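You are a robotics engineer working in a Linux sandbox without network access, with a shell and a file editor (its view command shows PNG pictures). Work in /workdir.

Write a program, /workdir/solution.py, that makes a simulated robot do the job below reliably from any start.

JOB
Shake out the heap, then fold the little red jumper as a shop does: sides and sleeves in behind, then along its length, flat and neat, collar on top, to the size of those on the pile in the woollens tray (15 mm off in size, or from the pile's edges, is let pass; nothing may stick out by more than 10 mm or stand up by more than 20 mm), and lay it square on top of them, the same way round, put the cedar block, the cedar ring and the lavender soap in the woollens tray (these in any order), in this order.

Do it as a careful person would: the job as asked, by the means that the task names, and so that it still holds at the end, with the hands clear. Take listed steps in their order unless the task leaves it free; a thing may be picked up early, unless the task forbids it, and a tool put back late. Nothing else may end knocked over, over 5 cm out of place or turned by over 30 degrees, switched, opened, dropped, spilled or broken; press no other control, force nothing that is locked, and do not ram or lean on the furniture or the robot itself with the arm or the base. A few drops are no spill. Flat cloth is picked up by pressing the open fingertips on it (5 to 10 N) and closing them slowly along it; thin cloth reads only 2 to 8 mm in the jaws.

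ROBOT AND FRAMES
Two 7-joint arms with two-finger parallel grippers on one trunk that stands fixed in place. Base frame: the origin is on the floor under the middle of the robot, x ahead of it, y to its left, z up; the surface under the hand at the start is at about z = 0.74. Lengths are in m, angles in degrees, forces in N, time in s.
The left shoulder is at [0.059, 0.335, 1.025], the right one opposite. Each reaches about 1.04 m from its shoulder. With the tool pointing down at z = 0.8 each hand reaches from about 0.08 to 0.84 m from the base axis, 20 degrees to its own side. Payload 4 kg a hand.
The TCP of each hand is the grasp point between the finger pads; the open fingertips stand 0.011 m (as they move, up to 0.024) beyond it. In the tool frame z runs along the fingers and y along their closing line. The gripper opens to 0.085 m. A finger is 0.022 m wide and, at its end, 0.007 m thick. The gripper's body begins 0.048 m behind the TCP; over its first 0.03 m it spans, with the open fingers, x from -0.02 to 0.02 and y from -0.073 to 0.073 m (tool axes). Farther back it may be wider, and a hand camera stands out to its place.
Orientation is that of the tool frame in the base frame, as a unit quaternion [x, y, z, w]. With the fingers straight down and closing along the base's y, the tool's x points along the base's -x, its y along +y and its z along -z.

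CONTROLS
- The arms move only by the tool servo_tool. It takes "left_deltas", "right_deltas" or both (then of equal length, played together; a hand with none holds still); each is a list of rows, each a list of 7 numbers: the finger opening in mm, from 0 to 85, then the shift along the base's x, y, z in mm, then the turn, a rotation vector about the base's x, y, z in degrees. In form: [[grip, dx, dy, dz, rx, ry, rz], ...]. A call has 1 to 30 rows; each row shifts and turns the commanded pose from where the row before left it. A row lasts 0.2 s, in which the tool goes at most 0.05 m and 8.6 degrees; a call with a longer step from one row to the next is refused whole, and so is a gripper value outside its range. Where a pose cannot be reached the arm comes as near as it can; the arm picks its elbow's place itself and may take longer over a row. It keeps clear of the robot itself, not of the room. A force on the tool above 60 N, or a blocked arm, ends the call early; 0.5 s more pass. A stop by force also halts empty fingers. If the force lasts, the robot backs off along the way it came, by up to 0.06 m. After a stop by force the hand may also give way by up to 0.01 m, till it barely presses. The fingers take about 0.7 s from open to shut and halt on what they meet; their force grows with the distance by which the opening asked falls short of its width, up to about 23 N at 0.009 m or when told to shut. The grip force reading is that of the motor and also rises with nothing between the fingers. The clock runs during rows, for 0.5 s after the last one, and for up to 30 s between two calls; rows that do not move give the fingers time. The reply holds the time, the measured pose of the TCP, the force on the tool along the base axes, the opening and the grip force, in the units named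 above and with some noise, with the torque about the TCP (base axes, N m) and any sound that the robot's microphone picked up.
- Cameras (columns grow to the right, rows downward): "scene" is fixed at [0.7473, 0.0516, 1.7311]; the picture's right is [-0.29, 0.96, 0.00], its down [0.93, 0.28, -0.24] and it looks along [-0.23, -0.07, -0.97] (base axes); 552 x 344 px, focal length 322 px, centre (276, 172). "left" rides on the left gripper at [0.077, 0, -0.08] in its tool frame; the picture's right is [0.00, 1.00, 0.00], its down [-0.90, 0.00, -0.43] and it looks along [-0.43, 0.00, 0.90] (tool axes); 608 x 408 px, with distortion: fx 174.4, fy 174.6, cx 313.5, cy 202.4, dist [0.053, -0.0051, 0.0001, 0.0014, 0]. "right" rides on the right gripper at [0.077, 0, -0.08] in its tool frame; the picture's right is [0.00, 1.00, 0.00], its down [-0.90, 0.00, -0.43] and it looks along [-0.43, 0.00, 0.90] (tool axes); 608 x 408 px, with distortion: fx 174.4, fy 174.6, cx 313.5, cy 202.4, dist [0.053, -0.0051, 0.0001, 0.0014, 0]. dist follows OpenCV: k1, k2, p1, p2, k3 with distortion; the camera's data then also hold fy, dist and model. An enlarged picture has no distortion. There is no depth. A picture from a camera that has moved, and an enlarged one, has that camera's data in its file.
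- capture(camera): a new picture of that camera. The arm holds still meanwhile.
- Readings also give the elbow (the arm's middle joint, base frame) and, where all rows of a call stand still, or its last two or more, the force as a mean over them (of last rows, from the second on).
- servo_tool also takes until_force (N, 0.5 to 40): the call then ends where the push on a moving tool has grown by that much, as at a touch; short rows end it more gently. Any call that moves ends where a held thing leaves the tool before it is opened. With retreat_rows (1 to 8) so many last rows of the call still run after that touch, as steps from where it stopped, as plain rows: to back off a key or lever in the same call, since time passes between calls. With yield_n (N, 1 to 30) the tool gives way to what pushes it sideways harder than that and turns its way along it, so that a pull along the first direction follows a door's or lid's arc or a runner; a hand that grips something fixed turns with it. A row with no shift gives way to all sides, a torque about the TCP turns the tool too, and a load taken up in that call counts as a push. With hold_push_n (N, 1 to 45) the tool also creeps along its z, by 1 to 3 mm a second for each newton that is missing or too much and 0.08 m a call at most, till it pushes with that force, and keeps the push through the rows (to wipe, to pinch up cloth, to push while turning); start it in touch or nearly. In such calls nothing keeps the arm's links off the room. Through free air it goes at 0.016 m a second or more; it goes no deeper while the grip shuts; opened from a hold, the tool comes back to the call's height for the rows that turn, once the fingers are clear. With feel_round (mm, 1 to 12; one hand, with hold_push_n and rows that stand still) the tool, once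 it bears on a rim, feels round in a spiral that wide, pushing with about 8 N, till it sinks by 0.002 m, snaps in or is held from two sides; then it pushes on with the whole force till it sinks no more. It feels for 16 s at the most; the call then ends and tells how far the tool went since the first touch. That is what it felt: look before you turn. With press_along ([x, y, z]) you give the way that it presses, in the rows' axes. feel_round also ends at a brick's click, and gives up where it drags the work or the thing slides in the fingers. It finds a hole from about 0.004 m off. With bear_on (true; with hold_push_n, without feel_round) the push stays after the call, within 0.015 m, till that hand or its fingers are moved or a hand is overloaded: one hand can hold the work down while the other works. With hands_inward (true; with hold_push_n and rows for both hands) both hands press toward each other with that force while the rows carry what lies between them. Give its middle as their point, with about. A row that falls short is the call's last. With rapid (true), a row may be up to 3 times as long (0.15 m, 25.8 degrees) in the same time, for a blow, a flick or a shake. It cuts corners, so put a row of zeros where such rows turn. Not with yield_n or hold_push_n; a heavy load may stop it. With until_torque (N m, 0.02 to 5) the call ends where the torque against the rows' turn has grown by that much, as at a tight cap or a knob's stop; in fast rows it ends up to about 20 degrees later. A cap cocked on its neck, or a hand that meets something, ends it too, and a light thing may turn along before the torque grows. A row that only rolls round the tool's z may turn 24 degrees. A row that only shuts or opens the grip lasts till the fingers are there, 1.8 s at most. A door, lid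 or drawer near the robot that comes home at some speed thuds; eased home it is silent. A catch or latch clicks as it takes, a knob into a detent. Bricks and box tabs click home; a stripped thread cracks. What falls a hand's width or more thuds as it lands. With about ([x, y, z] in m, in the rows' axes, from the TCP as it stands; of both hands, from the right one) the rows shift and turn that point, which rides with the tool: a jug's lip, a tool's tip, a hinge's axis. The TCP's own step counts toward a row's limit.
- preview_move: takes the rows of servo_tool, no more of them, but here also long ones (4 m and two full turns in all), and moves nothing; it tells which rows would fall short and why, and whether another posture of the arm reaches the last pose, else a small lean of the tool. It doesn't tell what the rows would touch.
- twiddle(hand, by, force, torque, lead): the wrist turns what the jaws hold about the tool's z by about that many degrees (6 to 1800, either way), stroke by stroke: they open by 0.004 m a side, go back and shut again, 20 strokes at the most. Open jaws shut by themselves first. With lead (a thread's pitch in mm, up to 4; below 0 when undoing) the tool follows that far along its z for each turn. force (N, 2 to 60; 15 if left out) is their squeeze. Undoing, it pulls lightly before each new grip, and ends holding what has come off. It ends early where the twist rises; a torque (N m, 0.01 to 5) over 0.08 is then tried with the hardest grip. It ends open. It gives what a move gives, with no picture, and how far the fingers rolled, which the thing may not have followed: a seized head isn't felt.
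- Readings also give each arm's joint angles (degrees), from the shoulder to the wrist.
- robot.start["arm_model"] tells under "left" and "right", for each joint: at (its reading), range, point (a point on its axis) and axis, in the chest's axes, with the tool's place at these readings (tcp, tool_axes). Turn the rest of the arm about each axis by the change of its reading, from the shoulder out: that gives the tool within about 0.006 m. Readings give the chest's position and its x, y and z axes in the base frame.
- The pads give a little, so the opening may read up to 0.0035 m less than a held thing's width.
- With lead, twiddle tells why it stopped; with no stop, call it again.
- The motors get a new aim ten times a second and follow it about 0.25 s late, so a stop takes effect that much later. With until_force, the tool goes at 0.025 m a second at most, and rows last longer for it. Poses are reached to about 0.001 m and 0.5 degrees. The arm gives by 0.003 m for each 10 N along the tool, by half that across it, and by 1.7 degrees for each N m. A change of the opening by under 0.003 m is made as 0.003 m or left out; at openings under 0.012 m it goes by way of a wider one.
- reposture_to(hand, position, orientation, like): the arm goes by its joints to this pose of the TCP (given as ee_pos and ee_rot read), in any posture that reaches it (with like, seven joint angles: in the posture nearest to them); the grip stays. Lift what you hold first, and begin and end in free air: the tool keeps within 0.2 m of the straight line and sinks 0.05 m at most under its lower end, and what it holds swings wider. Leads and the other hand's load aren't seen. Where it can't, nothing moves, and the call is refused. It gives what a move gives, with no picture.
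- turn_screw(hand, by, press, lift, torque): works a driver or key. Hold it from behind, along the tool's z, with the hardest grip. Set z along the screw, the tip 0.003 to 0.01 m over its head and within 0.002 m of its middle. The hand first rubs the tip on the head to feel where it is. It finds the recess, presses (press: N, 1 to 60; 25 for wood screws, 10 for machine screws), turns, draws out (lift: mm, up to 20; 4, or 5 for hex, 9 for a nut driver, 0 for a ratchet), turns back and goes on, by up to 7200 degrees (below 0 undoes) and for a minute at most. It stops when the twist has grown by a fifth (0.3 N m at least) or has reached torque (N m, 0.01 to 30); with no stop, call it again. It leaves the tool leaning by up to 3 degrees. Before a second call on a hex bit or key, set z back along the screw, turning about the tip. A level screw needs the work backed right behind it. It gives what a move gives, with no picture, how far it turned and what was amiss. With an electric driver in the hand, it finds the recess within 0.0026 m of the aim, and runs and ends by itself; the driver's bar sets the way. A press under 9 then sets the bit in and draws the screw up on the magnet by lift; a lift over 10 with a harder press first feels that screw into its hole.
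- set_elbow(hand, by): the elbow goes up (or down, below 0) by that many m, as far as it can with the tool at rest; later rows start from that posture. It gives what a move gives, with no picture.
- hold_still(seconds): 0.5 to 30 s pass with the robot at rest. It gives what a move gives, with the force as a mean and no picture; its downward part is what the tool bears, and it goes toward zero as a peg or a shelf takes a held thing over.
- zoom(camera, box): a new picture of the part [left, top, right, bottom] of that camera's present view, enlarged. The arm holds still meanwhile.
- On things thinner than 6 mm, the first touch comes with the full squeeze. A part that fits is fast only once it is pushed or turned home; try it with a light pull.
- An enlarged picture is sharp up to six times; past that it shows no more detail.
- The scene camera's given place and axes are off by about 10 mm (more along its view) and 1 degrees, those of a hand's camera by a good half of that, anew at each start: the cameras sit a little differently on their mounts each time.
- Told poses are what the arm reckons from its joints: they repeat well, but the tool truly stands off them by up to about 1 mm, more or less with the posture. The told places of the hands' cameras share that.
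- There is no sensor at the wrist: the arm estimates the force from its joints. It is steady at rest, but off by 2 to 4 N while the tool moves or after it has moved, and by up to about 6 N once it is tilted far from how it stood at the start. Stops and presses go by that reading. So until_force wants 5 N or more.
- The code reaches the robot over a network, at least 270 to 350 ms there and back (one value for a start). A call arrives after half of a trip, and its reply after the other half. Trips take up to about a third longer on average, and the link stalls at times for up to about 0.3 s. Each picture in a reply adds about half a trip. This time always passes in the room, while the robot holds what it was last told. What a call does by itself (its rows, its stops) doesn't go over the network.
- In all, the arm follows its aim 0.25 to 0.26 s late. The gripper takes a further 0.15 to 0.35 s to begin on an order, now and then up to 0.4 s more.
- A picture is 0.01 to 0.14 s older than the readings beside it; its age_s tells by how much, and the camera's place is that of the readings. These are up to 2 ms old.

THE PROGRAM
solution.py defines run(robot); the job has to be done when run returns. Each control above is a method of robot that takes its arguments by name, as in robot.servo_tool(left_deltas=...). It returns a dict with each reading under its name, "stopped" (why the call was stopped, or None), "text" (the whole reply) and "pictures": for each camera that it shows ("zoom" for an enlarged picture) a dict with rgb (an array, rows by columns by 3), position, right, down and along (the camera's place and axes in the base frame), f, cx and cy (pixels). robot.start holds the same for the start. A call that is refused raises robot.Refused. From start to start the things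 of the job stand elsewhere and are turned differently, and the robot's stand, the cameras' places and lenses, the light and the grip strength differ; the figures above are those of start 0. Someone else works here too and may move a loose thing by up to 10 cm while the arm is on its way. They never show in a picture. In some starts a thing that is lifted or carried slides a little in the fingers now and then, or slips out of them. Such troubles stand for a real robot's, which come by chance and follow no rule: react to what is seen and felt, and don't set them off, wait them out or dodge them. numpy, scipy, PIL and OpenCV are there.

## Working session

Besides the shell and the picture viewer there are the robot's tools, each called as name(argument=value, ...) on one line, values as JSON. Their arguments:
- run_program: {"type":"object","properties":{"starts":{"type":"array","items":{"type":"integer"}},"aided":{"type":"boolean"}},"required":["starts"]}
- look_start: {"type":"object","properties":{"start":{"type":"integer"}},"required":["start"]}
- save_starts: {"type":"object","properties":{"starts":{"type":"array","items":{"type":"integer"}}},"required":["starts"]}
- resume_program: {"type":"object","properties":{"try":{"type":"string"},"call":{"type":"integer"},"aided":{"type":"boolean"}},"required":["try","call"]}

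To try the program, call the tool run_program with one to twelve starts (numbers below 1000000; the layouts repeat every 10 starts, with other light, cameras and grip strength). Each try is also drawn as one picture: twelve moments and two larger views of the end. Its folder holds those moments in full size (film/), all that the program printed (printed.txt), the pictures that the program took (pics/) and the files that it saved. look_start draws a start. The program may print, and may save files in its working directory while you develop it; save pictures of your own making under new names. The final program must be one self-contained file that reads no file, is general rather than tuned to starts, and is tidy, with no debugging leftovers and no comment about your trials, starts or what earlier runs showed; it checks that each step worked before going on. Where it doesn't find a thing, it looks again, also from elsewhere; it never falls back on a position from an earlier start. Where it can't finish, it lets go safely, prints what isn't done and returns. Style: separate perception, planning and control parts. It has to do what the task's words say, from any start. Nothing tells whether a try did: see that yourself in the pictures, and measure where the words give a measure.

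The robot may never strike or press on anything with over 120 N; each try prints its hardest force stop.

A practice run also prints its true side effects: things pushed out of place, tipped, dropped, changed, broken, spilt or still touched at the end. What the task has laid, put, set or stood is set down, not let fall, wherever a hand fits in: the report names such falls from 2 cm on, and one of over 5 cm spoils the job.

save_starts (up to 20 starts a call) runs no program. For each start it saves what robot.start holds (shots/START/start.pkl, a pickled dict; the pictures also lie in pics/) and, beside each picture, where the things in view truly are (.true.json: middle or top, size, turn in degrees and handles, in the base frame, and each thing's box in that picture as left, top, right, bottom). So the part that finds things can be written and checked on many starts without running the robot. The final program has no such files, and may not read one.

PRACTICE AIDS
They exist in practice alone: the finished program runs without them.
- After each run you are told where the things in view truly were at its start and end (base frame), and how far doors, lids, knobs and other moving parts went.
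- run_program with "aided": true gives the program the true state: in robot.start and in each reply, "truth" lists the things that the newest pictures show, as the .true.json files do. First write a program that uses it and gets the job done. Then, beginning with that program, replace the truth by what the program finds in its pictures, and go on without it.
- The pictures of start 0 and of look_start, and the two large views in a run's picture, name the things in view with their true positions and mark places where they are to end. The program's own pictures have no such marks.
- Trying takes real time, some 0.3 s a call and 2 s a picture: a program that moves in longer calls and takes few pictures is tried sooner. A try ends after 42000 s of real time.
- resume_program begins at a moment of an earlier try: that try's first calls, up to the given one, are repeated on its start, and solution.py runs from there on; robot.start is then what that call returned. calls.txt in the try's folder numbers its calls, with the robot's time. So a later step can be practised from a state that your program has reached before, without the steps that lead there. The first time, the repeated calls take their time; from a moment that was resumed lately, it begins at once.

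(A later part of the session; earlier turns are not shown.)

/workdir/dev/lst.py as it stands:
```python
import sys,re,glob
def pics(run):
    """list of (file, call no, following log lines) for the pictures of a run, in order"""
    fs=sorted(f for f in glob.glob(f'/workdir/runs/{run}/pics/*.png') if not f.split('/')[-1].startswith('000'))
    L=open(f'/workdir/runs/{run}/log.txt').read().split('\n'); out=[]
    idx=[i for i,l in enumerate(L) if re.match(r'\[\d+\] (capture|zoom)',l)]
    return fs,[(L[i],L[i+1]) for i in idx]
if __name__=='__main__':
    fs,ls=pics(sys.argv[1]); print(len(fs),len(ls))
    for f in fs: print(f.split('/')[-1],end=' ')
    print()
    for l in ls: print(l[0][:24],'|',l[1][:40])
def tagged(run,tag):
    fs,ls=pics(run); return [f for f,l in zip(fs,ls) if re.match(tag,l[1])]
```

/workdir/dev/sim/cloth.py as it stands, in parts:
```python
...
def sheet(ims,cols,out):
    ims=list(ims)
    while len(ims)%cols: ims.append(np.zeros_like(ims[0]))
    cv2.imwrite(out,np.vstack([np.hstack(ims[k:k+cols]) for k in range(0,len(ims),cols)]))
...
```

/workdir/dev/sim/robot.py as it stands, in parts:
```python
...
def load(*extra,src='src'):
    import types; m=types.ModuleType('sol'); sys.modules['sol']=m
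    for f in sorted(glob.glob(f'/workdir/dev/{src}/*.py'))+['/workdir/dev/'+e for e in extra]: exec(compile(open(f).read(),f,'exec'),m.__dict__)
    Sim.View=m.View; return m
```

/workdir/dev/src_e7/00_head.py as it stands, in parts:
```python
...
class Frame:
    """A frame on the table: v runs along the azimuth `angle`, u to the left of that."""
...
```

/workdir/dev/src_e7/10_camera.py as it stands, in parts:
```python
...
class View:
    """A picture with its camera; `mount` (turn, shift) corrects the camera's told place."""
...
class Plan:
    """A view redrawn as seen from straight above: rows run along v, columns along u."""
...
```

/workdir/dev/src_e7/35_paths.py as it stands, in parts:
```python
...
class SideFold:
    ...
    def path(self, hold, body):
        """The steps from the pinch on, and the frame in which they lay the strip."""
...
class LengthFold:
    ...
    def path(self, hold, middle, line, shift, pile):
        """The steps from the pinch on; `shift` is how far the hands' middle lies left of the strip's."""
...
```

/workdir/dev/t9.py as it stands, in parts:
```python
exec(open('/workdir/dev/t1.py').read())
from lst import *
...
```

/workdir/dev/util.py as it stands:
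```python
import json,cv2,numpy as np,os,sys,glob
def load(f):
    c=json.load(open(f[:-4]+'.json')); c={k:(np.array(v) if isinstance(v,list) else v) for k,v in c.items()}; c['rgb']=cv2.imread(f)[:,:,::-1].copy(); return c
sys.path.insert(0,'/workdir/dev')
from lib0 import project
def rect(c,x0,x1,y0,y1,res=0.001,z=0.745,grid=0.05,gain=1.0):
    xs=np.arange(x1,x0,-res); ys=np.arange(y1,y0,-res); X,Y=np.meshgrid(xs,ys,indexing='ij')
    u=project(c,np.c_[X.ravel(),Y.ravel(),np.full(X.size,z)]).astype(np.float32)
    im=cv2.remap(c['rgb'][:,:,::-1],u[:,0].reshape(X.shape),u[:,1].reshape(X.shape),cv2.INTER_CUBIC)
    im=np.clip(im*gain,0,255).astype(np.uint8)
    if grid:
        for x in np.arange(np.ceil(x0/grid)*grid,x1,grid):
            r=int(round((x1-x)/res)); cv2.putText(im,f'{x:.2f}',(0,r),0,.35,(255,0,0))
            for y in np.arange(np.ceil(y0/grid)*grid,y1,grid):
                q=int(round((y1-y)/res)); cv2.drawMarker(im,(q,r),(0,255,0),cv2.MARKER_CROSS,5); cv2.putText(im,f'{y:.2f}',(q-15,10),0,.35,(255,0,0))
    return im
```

View /tmp/b.png

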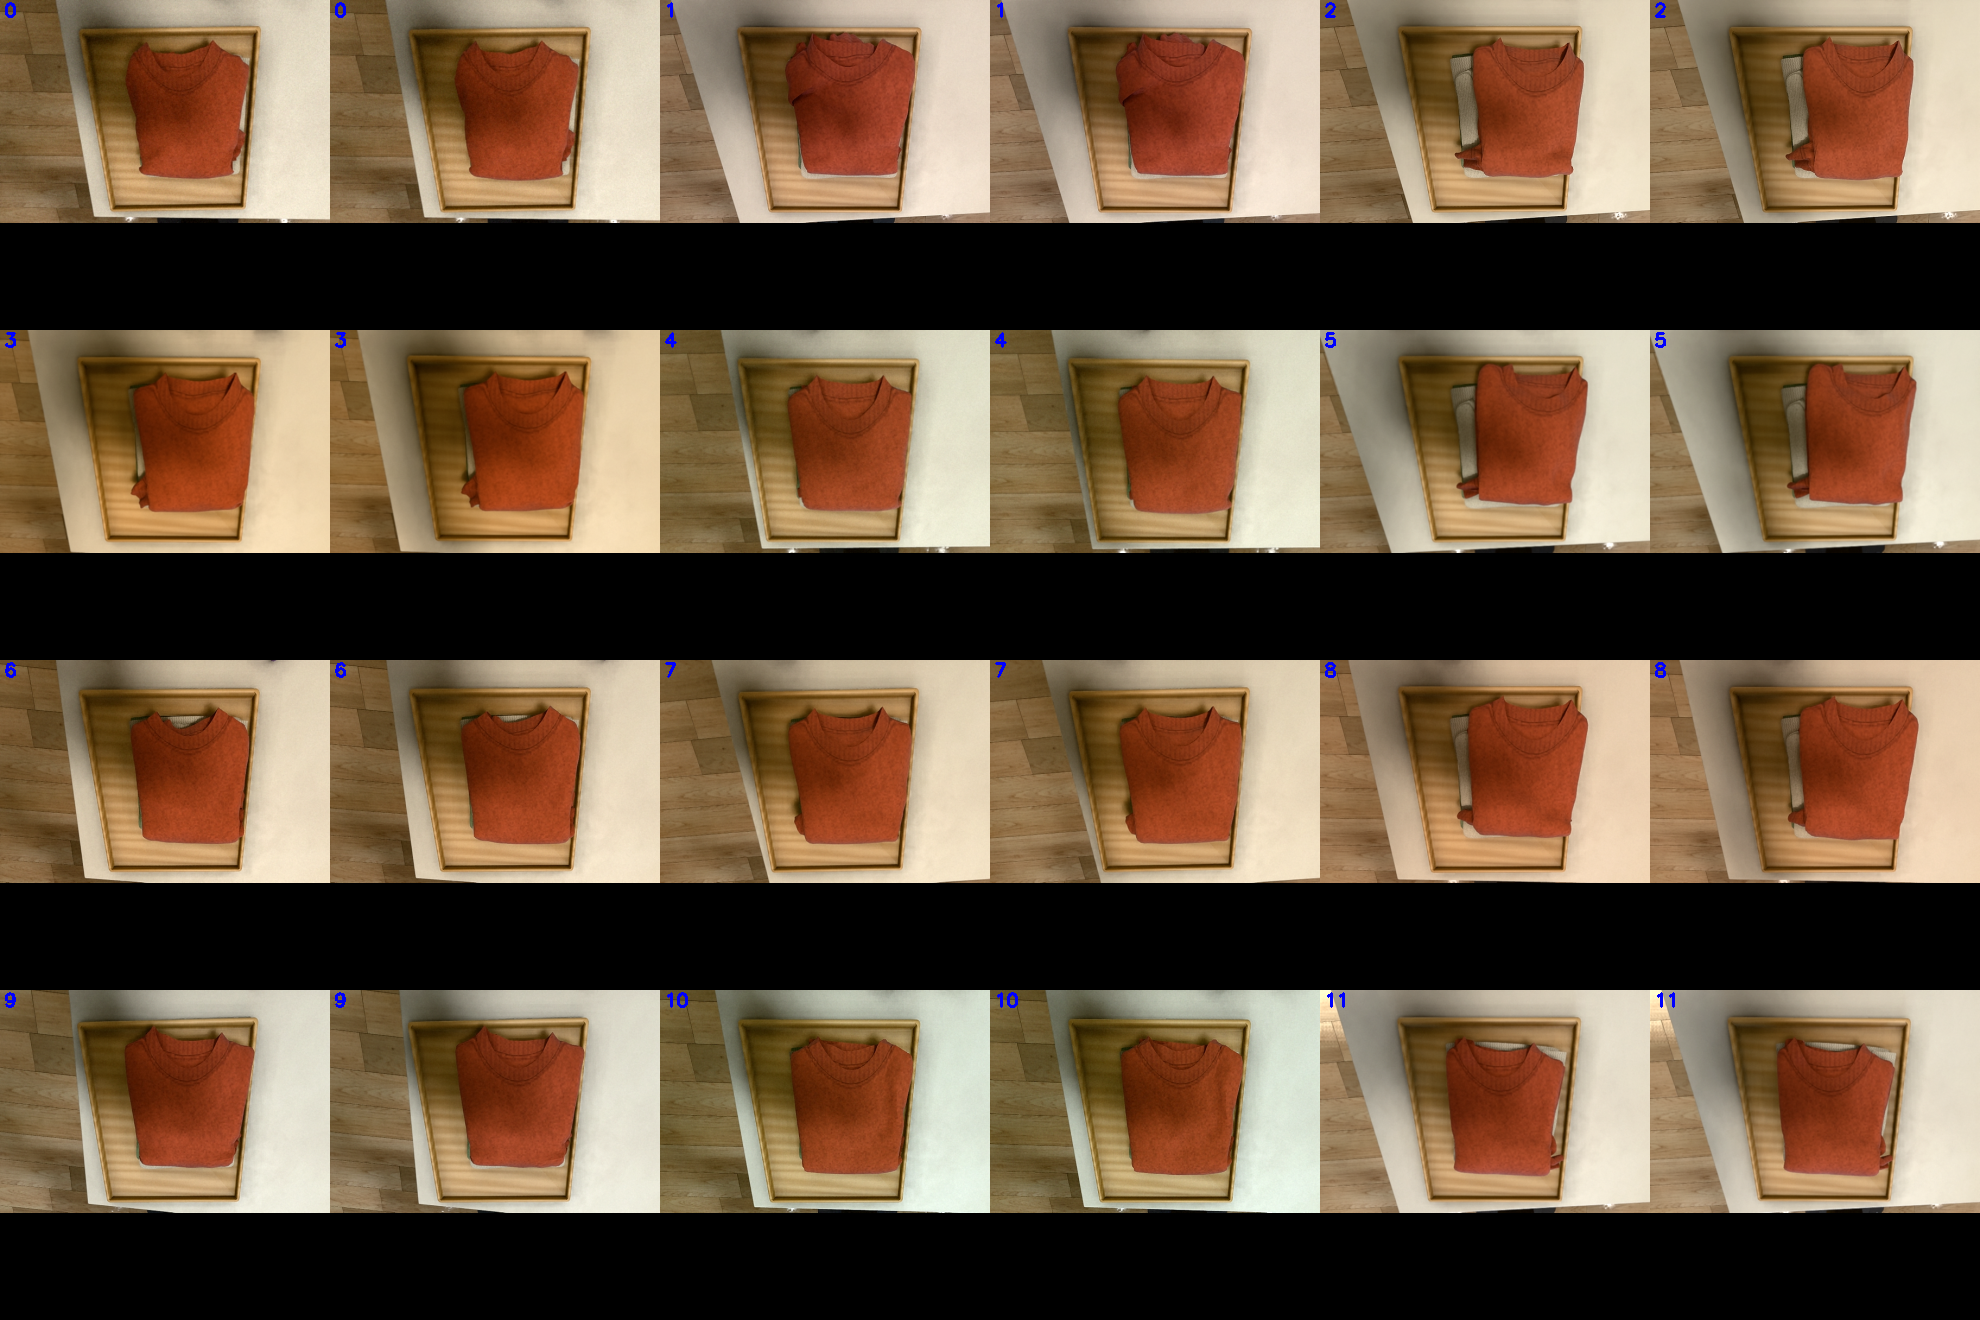

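```bash
cd /workdir/dev; cat > /tmp/v2.py <<'E'
exec(open('/workdir/dev/t1.py').read())
from lst import *; from tops import sheet
import re
run=sys.argv[1]; ims=[]
for k in range(12):
    fs,ls=pics(f'{run}_start{k}')
    for f,l in zip(fs,ls):
        if l[1].startswith('strip'):
            m=re.search(r'array\((\[.*?\])\), angle=np.float64\((.*?)\)',l[1]); F=Frame(np.array(eval(m[1])),float(m[2]))
            pl=Plan(View(load(f)),F,(-.15,.15),(-.04,.41),.01,.001); im=np.clip(pl.rgb[::-1,::-1,::-1]*175/np.percentile(pl.rgb[150:300,100:200,0],70),0,255).astype(np.uint8).copy()
            for u in(-.09,.09): cv2.line(im,(int(150+u*1000),0),(int(150+u*1000),450),(255,0,0))
            cv2.putText(im,str(k),(3,18),0,.6,(255,0,0),2); ims.append(im)
sheet(ims,6,'/tmp/b.png')
ims=[]
for k in range(12):
    fs,ls=pics(f'{run}_start{k}')
    idx=[i for i,l in enumerate(ls) if l[1].startswith('final')]
    for i in idx[:2]:
        im=cv2.imread(fs[i+2]); g=np.percentile(im,97); im=np.clip(im*(250/g),0,255).astype(np.uint8); im=cv2.resize(im,(456,306),interpolation=cv2.INTER_AREA)[30:250].copy(); cv2.putText(im,str(k),(4,16),0,.6,(255,0,0),2); ims.append(im)
sheet(ims,4,'/tmp/c.png')
E
cat t1.py; python /tmp/v2.py 013
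```

```text
import sys,glob,pickle,json,importlib.util,time
sys.path.insert(0,'/workdir/dev')
import numpy as np,cv2
from util import load
exec(''.join(open(f).read() for f in sorted(glob.glob('/workdir/dev/src/*.py'))))
np.set_printoptions(precision=1, suppress=True, linewidth=200)
def truth(s):
    T=json.load(open(glob.glob(f'/workdir/shots/{s}/pics/*scene.true.json')[0])); T=T['things'] if isinstance(T,dict) else T
    out={}
    for f in glob.glob(f'/workdir/shots/{s}/pics/*.true.json'):
        T=json.load(open(f)); T=T['things'] if isinstance(T,dict) else T
        for t in T:
            if 'folded' not in t['name'] or t['centre'][2]>0.77: out[t['name']]=t
    return out
```

View /tmp/b.png

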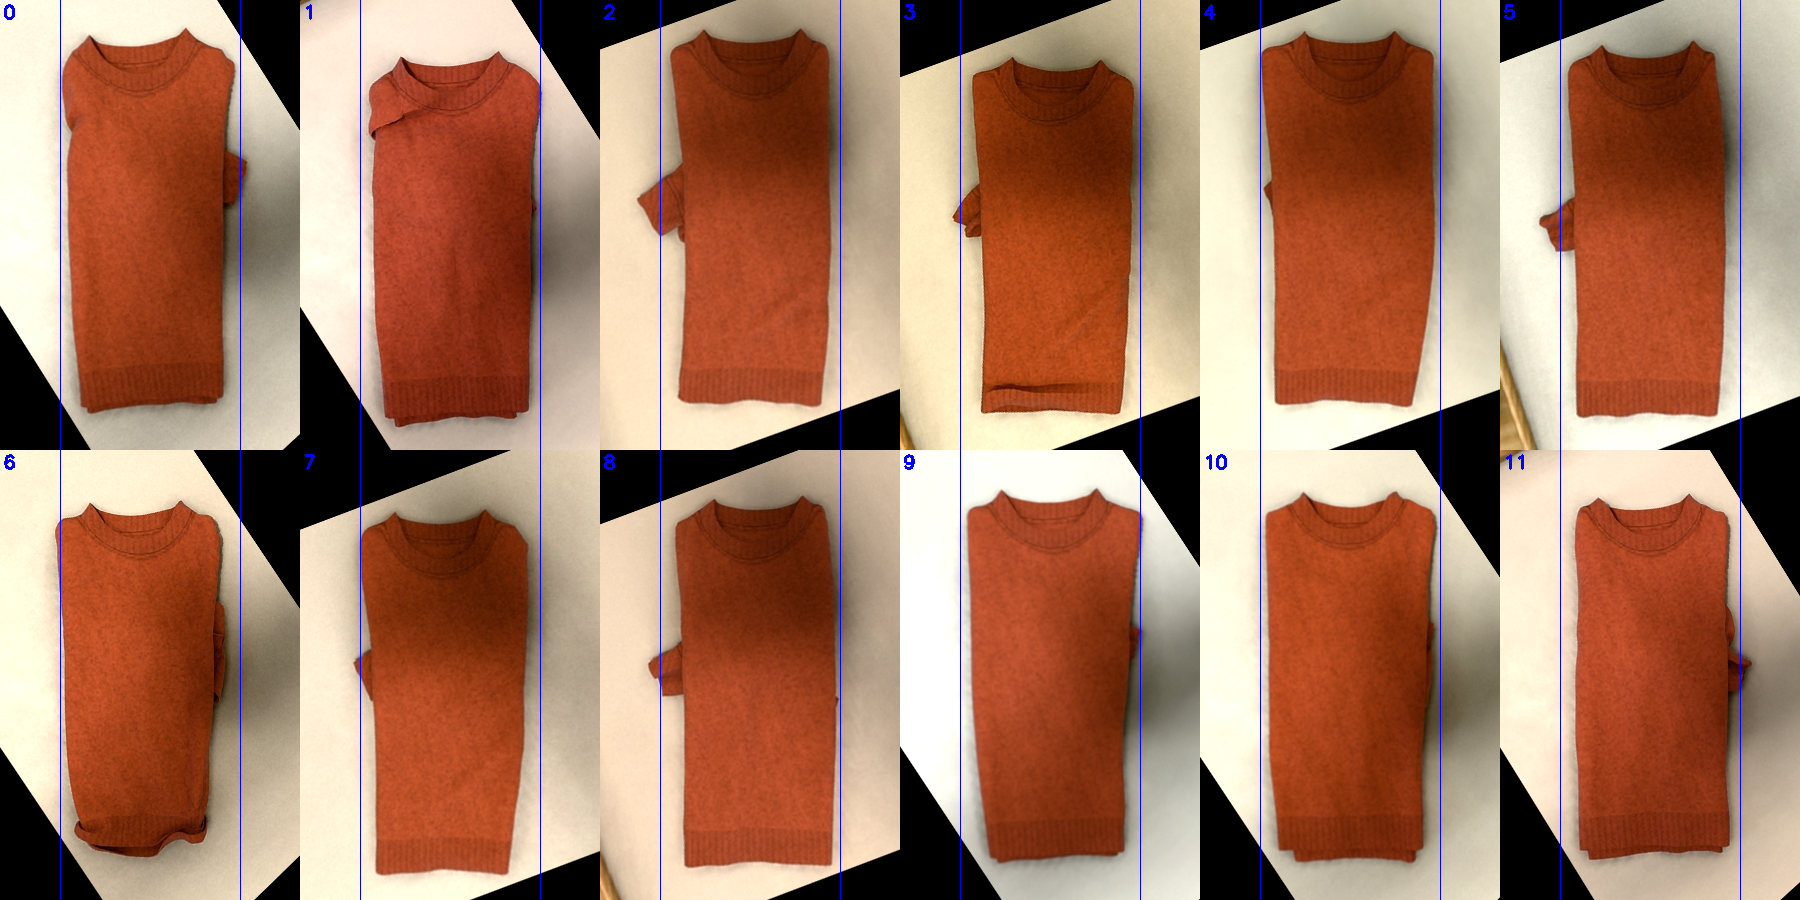

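View /tmp/c.png

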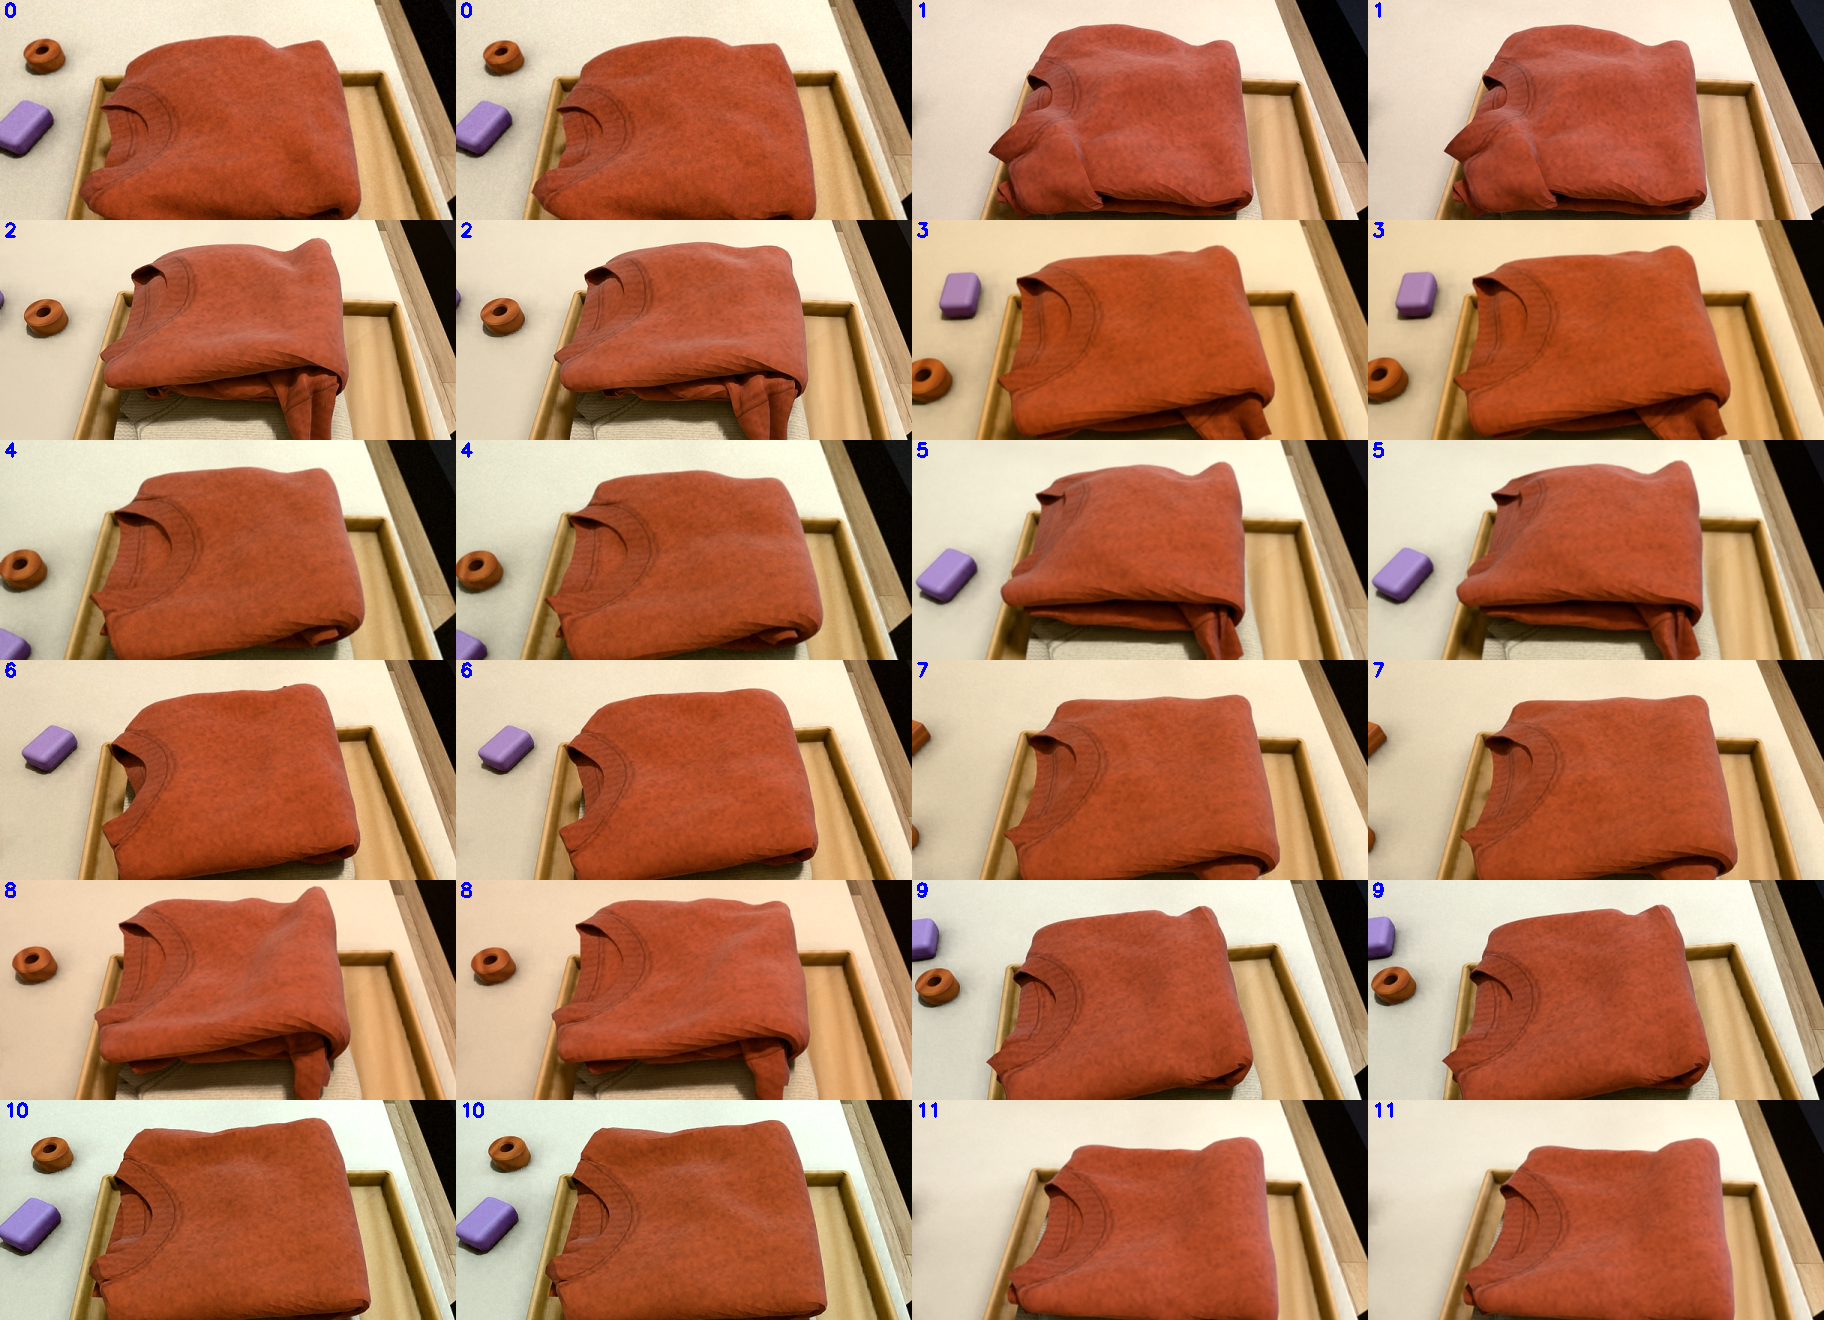

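```bash
cd /workdir/runs; cat /tmp/r1.log; ls /tmp/r1 | wc -l; sed 's/ q\[[^]]*\]//g; s/ F\[[^]]*\]//g' 013_start1/log.txt | sed -n '/^hem (/,/^final/p' | cut -c1-230 | head -90; grep -B2 -A3 "held thing left" 013_start{0,2,11}/log.txt | sed 's/ q\[[^]]*\]//g' | cut -c20-190 | head -50
```

```text
114
hem (Frame(origin=array([ 0.394, -0.542]), angle=4.820766078092646), 0.24988397307550558)
J {'shoulder': (0.089, 0.32), 'hem': (0.064, 0.02), 'side_turn': (0.192, 0.13), 'sleeve_turn': 0.37} K {'opening': 58} (0.003, 32)
[60] servo n10r 7s t=170.9 L[0.387,-0.421,0.803] w32.4 R[0.407,-0.657,0.801] w32.4
[61] servo n9 78s t=174.8 L[0.39,-0.424,0.769] w1.9 R[0.409,-0.657,0.767] w2.7
[62] servo n11r 73s t=177.9 L[0.458,-0.264,1.195] w1.9 R[0.428,-0.509,1.196] w2.7
[63] servo n10r 53s t=180.7 L[0.755,-0.256,1.198] w1.9 R[0.727,-0.504,1.202] w2.7
[64] servo n10r 86s t=184.3 L[0.412,-0.216,0.848] w1.9 R[0.38,-0.458,0.848] w2.7
[65] servo n10r 93s t=189.0 L[0.334,-0.207,0.908] w85.3 R[0.302,-0.447,0.907] w85.3
[66] servo n5r 4s t=190.9 L[0.398,0.3,1.05] w85.3
[67] repos n0 6s t=193.3 L[0.4,0.3,1.05] w85.3
[68] repos n0 9s t=197.6 R[0.453,-0.352,1.121] w85.3
[69] capture right T [[0.647,-0.491,0.751],[0.588,-0.191,0.741],[0.563,-0.155,0.765],[0.535,-0.466,0.757]] [0.598, -0.314, 0.743] 0.75 0.773
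[70] zoom right
hem (Frame(origin=array([ 0.248, -0.266]), angle=-8.833414651219016), 0.22466475023910637)
body Frame(origin=array([ 0.25 , -0.265]), angle=np.float64(-10.364808275275283)) [0.013 0.352] -5.684816240147594 1.080793209373951 0.0002985987812280655 True
[71] servo n8r 7s t=201.9 L[0.267,-0.166,0.801] w32.4 R[0.235,-0.38,0.8] w32.4
[72] servo n9 54s t=205.1 L[0.269,-0.168,0.768] w2.7 R[0.235,-0.38,0.762] w1.9
[73] servo n13r 104s t=208.9 L[0.397,-0.262,1.284] w2.4 R[0.394,-0.51,1.283] w1.9
[74] servo n13r 77s t=212.3 L[0.463,-0.266,0.955] w2.4 R[0.464,-0.511,0.952] w1.9
[75] servo n13r 72s t=216.9 L[0.661,-0.262,0.909] w85.3 R[0.667,-0.512,0.908] w85.3
[76] servo n6r 7s t=219.5 L[0.4,0.301,1.05] w85.3
[77] repos n0 4s t=221.3 L[0.4,0.3,1.05] w85.3
[78] repos n0 13s t=227.6 R[0.43,-0.39,1.12] w85.3
[79] capture right T [[0.242,-0.462,0.745],[0.238,-0.231,0.747],[0.402,-0.246,0.741],[0.392,-0.529,0.741]] [0.323, -0.386, 0.742] 0.81 0.764
[80] zoom right
hem (Frame(origin=array([ 0.675, -0.396]), angle=-181.35585997610667), 0.25357099597548616)
body Frame(origin=array([ 0.679, -0.393]), angle=np.float64(-180.69286901102015)) [-0.001  0.355] -181.55014363441907 0.8464353606104851 0.03223713859915733 True
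[81] servo n9r 9s t=232.4 L[0.289,-0.256,0.793] w69.9
[82] servo n10 78s t=236.8 L[0.292,-0.255,0.765] w5.7
[83] servo n7 87s t=240.0 L[0.343,-0.127,0.794] w50.5
[84] servo n7 6s t=243.0 L[0.343,-0.128,0.923] w85.3
[85] servo n4r 8s t=246.3 L[0.4,0.3,1.05] w85.3
[86] repos n0 5s t=248.7 L[0.4,0.3,1.05] w85.3
[87] capture right T [[0.242,-0.462,0.745],[0.302,-0.102,0.747],[0.398,-0.241,0.741],[0.392,-0.529,0.741]] [0.323, -0.386, 0.742] 0.82 0.767
[88] zoom right
sleeve Frame(origin=array([ 0.677, -0.393]), angle=np.float64(-180.9652109322902)) [0.001 0.353] -181.50663954588163 0.8730287738144398 0.0352826789021492 True
[89] servo n9r 8s t=253.7 L[0.363,-0.3,0.799] w44.3 R[0.657,-0.328,0.798] w44.8
[90] servo n9 91s t=257.3 L[0.364,-0.302,0.767] w4.1 R[0.661,-0.328,0.766] w4.3
[91] zoom scene
[92] servo n13r 185s t=262.3 L[0.359,-0.295,1.296] w3.5 R[0.573,-0.528,1.298] w4.3
[93] zoom scene
[94] servo n13r 132s t=266.8 L[0.542,-0.289,1.182] w3.5 R[0.396,-0.569,1.151] w4.1
[95] zoom scene
[96] servo n12 145s t=270.6 L[0.516,-0.25,0.884] w3.5 R[0.368,-0.52,0.847] w4.1
[97] zoom scene
[98] servo n12 149s t=275.5 L[0.602,-0.293,0.916] w85.3 R[0.431,-0.557,0.914] w85.3
[99] servo n6r 9s t=279.0 L[0.401,0.3,1.05] w85.3
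[100] repos n0 4s t=280.9 L[0.4,0.3,1.05] w85.3
[101] repos n0 15s t=287.0 R[0.42,-0.38,1.12] w85.3
[102] capture right T [[0.458,-0.346,0.744],[0.537,-0.415,0.745],[0.575,-0.283,0.745],[0.508,-0.293,0.741]] [0.566, -0.243, 0.742] 0.38 0.779
[103] zoom right
strip Frame(origin=array([ 0.382, -0.54 ]), angle=np.float64(57.509584761336924)) ([142, 146, 154, 155, 155, 164], array([0.002, 0.344]), np.float64(0.51), array([-0.085,  0.081, -0.006,  0.356]))
[104] servo n9r 18s t=292.0 L[0.427,-0.349,0.798] w58.3 R[0.533,-0.416,0.798] w58.3
[105] servo n10 326s t=296.7 L[0.428,-0.35,0.771] w7.3 R[0.538,-0.418,0.77] w9.2
[106] zoom scene
[107] servo n13 247s t=301.3 L[0.555,-0.094,1.032] w5.9 R[0.59,-0.206,1.032] w8.4
[108] zoom scene
[109] servo n13 208s t=305.9 L[0.51,0.058,0.94] w5.9 R[0.502,-0.074,0.938] w8.4
[110] zoom scene
[111] servo n12 125s t=311.1 L[0.391,0.066,0.978] w84.8 R[0.382,-0.068,0.976] w85.3
[112] repos n0 15s t=317.8 R[0.43,-0.4,1.12] w85.3
[113] servo n5r 5s t=320.3 L[0.366,0.0,1.1] w84.8
[114] capture left T [[0.54,0.017,0.792],[0.37,-0.068,0.809],[0.501,-0.037,0.811],[0.472,0.026,0.812]] [0.531, -0.01, 0.805] 0.2 0.843
[115] zoom left
final {'name': 'little red jumper', 'centre': [0.439, -0.007, 0.813], 'corners': [[0.362, -0.074, 0.813], [0.51, -0.089, 0.818], [0.535, 0.062, 0.8], [0.369, 0.069, 0.809]], 'top_z': 0.843, 'own_corners': [[0.54, 0.017, 0.792], [0
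[58] servo n6r 6s t=133.8 R[0.493,-0.406,0.792] w70.7 F[-1.4,-0.6,0.1]
[59] servo n10 47s t=136.9 R[0.493,-0.406,0.761] w49.6 F[-0.8,-0.9,1.6]
     text: stopped in row 5 (right hand): the held thing left the tool; the commanded pose is now the measured one
[60] servo n2 121s t=140.2 R[0.494,-0.406,0.764] w4.8 F[-0.8,-0.3,8.0]
[61] servo n8r 121s t=143.6 R[0.467,-0.754,1.296] w4.8 F[-0.6,-0.1,-1.2]
[62] servo n8r 111s t=146.9 R[0.455,-0.929,1.514] w4.5 F[-0.1,0.9,-1.3]

[69] servo n8r 9s t=167.8 L[0.476,-0.168,0.794] w70.1 F[-1.3,-0.6,-0.5] R[0.528,-0.826,0.792] w70.1 F[-1.0,-0.6,0.1]
[70] servo n10 61s t=171.2 L[0.475,-0.167,0.762] w52.5 F[-2.1,0.3,-1.4] R[0.527,-0.827,0.76] w53.1 F[-0.5,1.3,1.3]
     text: stopped in row 5 (left hand): the held thing left the tool; the commanded pose is now the measured one
[71] servo n2 115s t=174.7 L[0.475,-0.167,0.766] w4.8 F[-3.4,1.1,3.6] R[0.527,-0.828,0.764] w7.7 F[0.1,-1.0,5.6]
[72] servo n10r 153s t=178.4 L[0.392,-0.16,1.176] w4.5 F[-0.6,-1.1,-1.6] R[0.392,-0.837,1.174] w7.0 F[0.4,0.2,-0.9]
[73] servo n10r 119s t=182.0 L[0.282,-0.159,1.125] w4.5 F[0.9,-3.0,-2.1] R[0.282,-0.839,1.124] w7.0 F[-0.6,-0.9,-0.5]

[38] servo n8r 7s t=102.5 R[0.446,-0.492,0.792] w70.4 F[-0.5,1.0,1.6]
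[39] servo n10 47s t=105.7 R[0.446,-0.493,0.761] w49.2 F[-1.3,2.4,3.9]
     text: stopped in row 5 (right hand): the held thing left the tool; the commanded pose is now the measured one
[40] servo n2 83s t=108.7 R[0.446,-0.493,0.764] w5.6 F[-2.5,1.4,8.9]
[41] servo n8r 88s t=111.2 R[0.452,-0.819,1.35] w5.2 F[-2.3,0.9,0.1]
[42] servo n8r 80s t=113.8 R[0.454,-0.927,1.515] w5.2 F[-2.3,-0.5,1.1]

[49] servo n8r 9s t=133.8 L[0.448,-0.176,0.795] w70.4 F[-0.2,-0.2,1.5] R[0.372,-0.865,0.792] w70.4 F[-1.2,2.3,1.2]
[50] servo n10 68s t=136.9 L[0.448,-0.177,0.763] w48.8 F[0.5,0.5,1.2] R[0.372,-0.866,0.761] w49.6 F[-3.1,2.4,4.1]
     text: stopped in row 5 (right hand): the held thing left the tool; the commanded pose is now the measured one
[51] servo n2 122s t=140.2 L[0.446,-0.178,0.766] w6.4 F[-2.6,0.6,5.8] R[0.373,-0.867,0.764] w4.4 F[0.3,-1.0,8.1]
[52] servo n10r 143s t=143.8 L[0.392,-0.16,1.175] w6.4 F[1.6,-0.6,-0.8] R[0.391,-0.867,1.173] w4.4 F[-1.7,2.4,0.1]
[53] servo n10r 117s t=147.2 L[0.282,-0.159,1.15] w6.4 F[1.2,0.7,0.8] R[0.282,-0.867,1.149] w4.4 F[-2.8,2.6,-2.2]

-[48] servo n8r 9s t=132.9 L[0.475,-0.155,0.795] w69.5 F[-2.6,-1.4,2.3] R[0.527,-0.87,0.794] w69.5 F[-1.2,0.6,0.0]
-[49] servo n10 66s t=136.9 L[0.474,-0.155,0.766] w3.5 F[-2.3,-1.5,4.1] R[0.526,-0.869,0.765] w15.2 F[-0.6,1.5,6.4]
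:     text: stopped in row 9 (left hand): the held thing left the tool; the commanded pose is now the measured one
-[50] servo n2 53s t=138.2 L[0.474,-0.155,0.766] w3.5 F[-2.2,-1.6,3.9] R[0.526,-0.869,0.764] w5.3 F[-0.3,1.1,3.1]
-[51] servo n10r 129s t=141.9 L[0.392,-0.16,1.175] w3.5 F[-0.4,-2.0,-0.8] R[0.39,-0.886,1.174] w5.3 F[0.7,0.8,0.9]
-[52] servo n10r 115s t=145.6 L[0.282,-0.159,1.15] w3.5 F[-1.7,-1.2,-0.2] R[0.282,-0.888,1.148] w5.3 F[-0.5,0.6,0.7]
```

```bash
cd /workdir/dev; cat > /tmp/v3.py <<'E'
import sys; sys.path.insert(0,'/workdir/dev')
from lst import *; from tops import *
ims=[]; run=sys.argv[1]
for k in map(int,sys.argv[2:]):
    fs,ls=pics(f'{run}_start{k}')
    sel=[(f,l) for f,l in zip(fs,ls) if re.match('hem|sleeve',l[1])]
    row=[top(f,0.0026,(0.2,0.78,-0.80,-0.08)) for f,l in sel[-4:]]
    ims+=row+[np.zeros_like(row[0])]*(4-len(row))
sheet(ims,8,'/tmp/b.png')
E
python /tmp/v3.py 013 0 1 2 3 4 5 6 7 8 9 10 11
```

```text
(no output)
```

View /tmp/b.png

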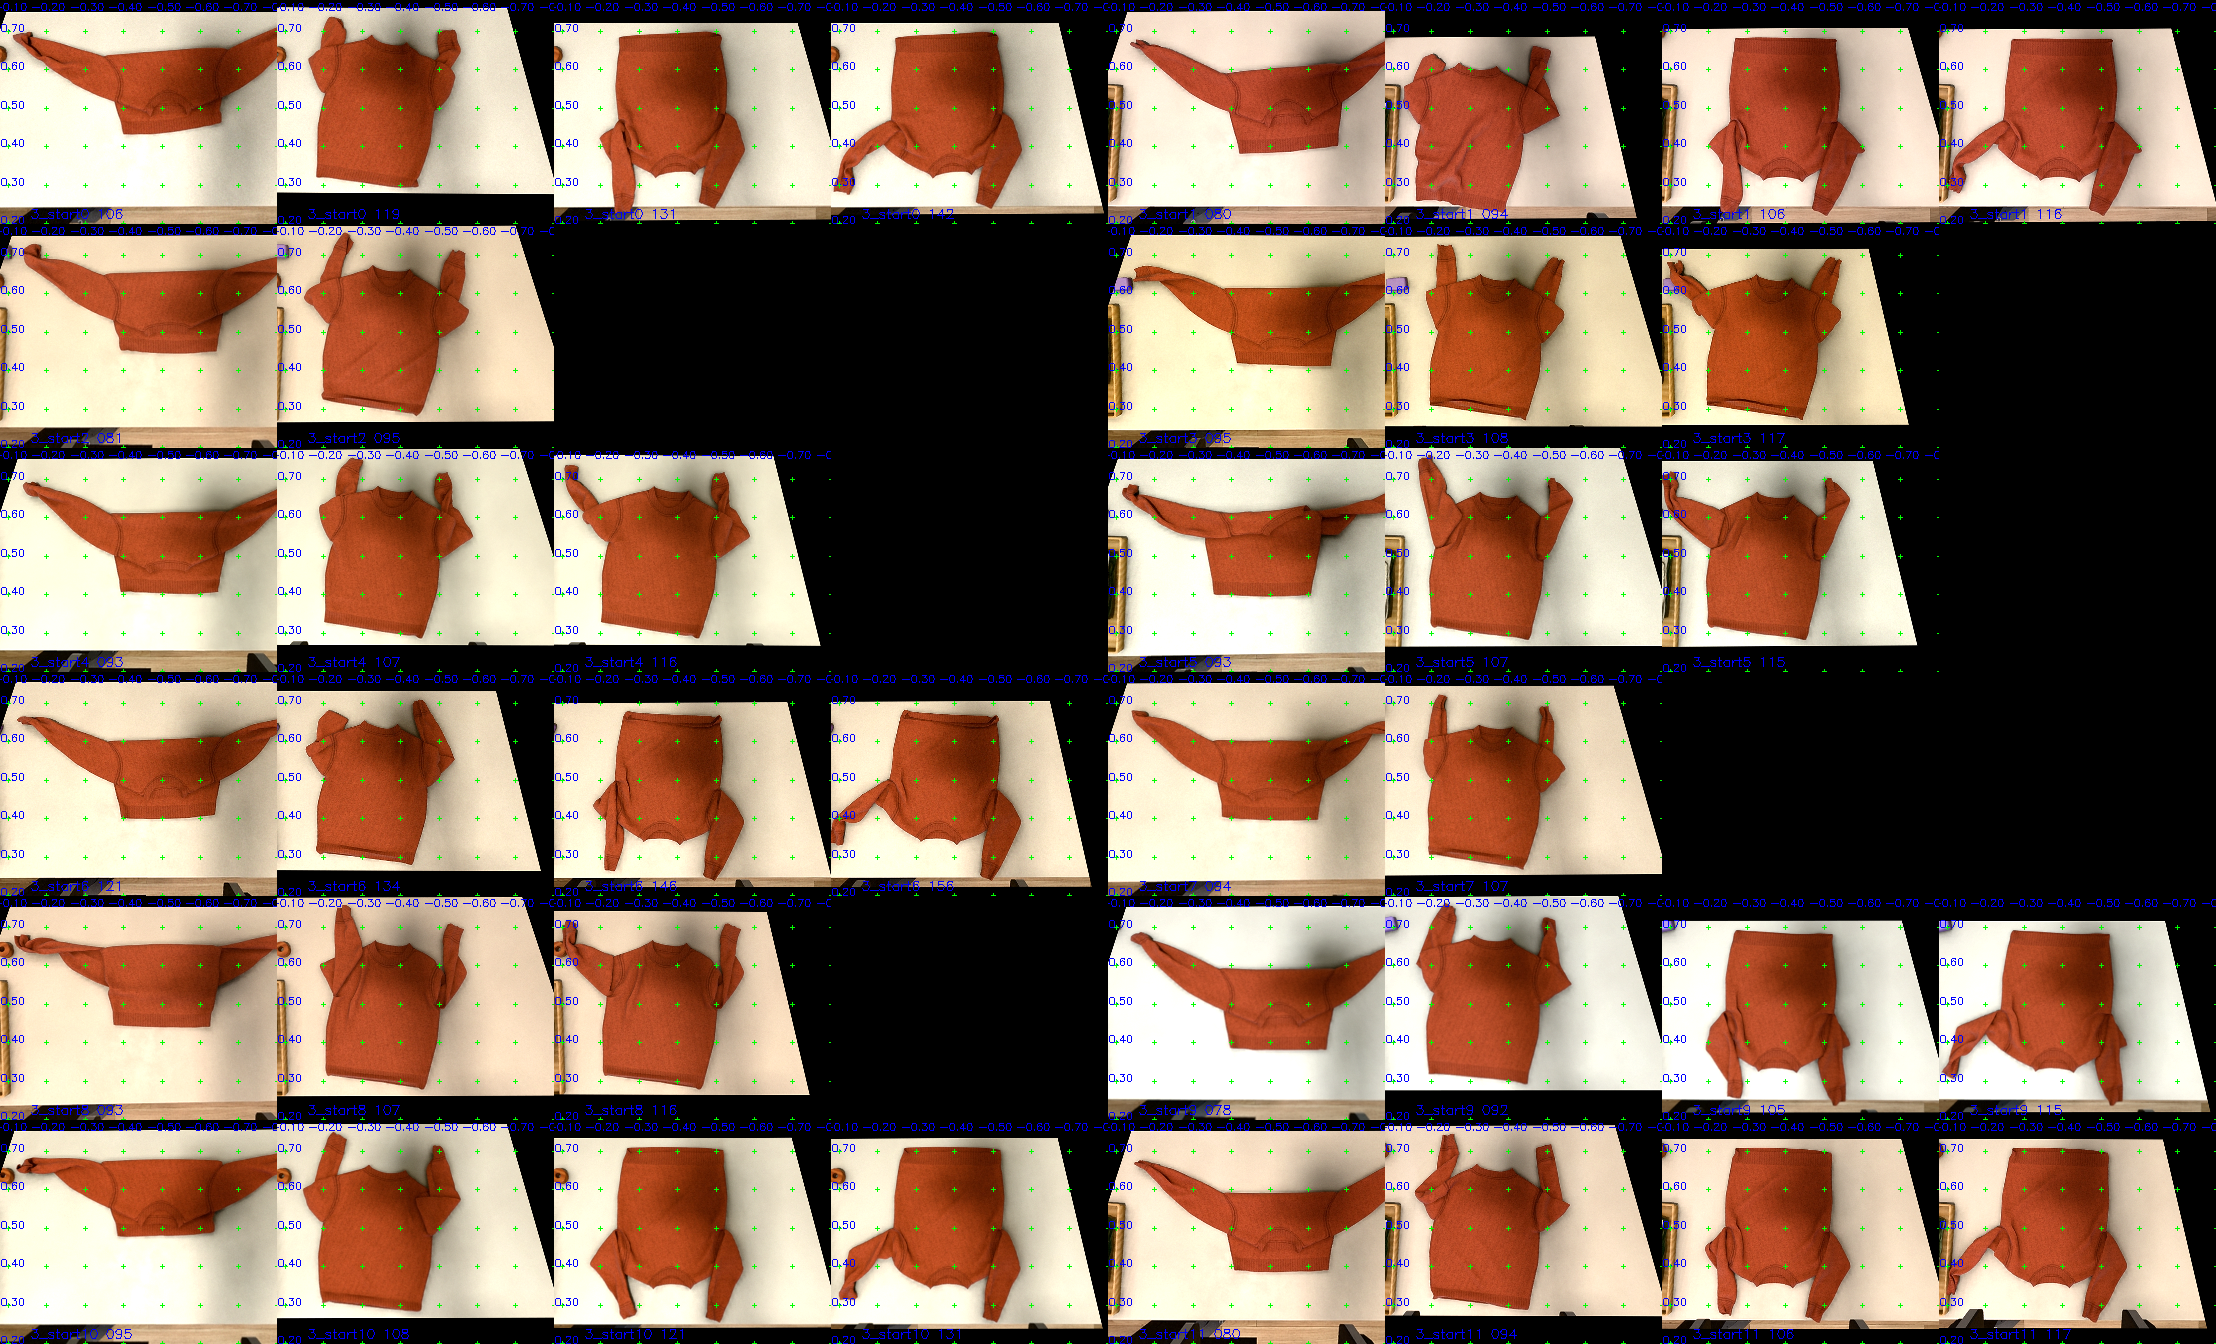

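```bash
cd /workdir/dev; cat > /tmp/v4.py <<'E'
import sys; sys.path.insert(0,'/workdir/dev')
from lst import *; from tops import *
ims=[]; run=sys.argv[1]
for k in map(int,sys.argv[2:]):
    fs,ls=pics(f'{run}_start{k}')
    row=[]
    for f,l in zip(fs,ls):
        if 'zoom scene' in l[0]:
            im=cv2.imread(f); im=cv2.resize(im,(384,240),interpolation=cv2.INTER_AREA); cv2.putText(im,f'{k} {l[0][:5]}',(4,16),0,.5,(255,0,0),2); row.append(im)
    row=row[1:4]+row[-2:]
    ims+=row
sheet(ims,5,'/tmp/b.png')
E
python /tmp/v4.py 013 0 1 10 4 7
```

```text
(no output)
```

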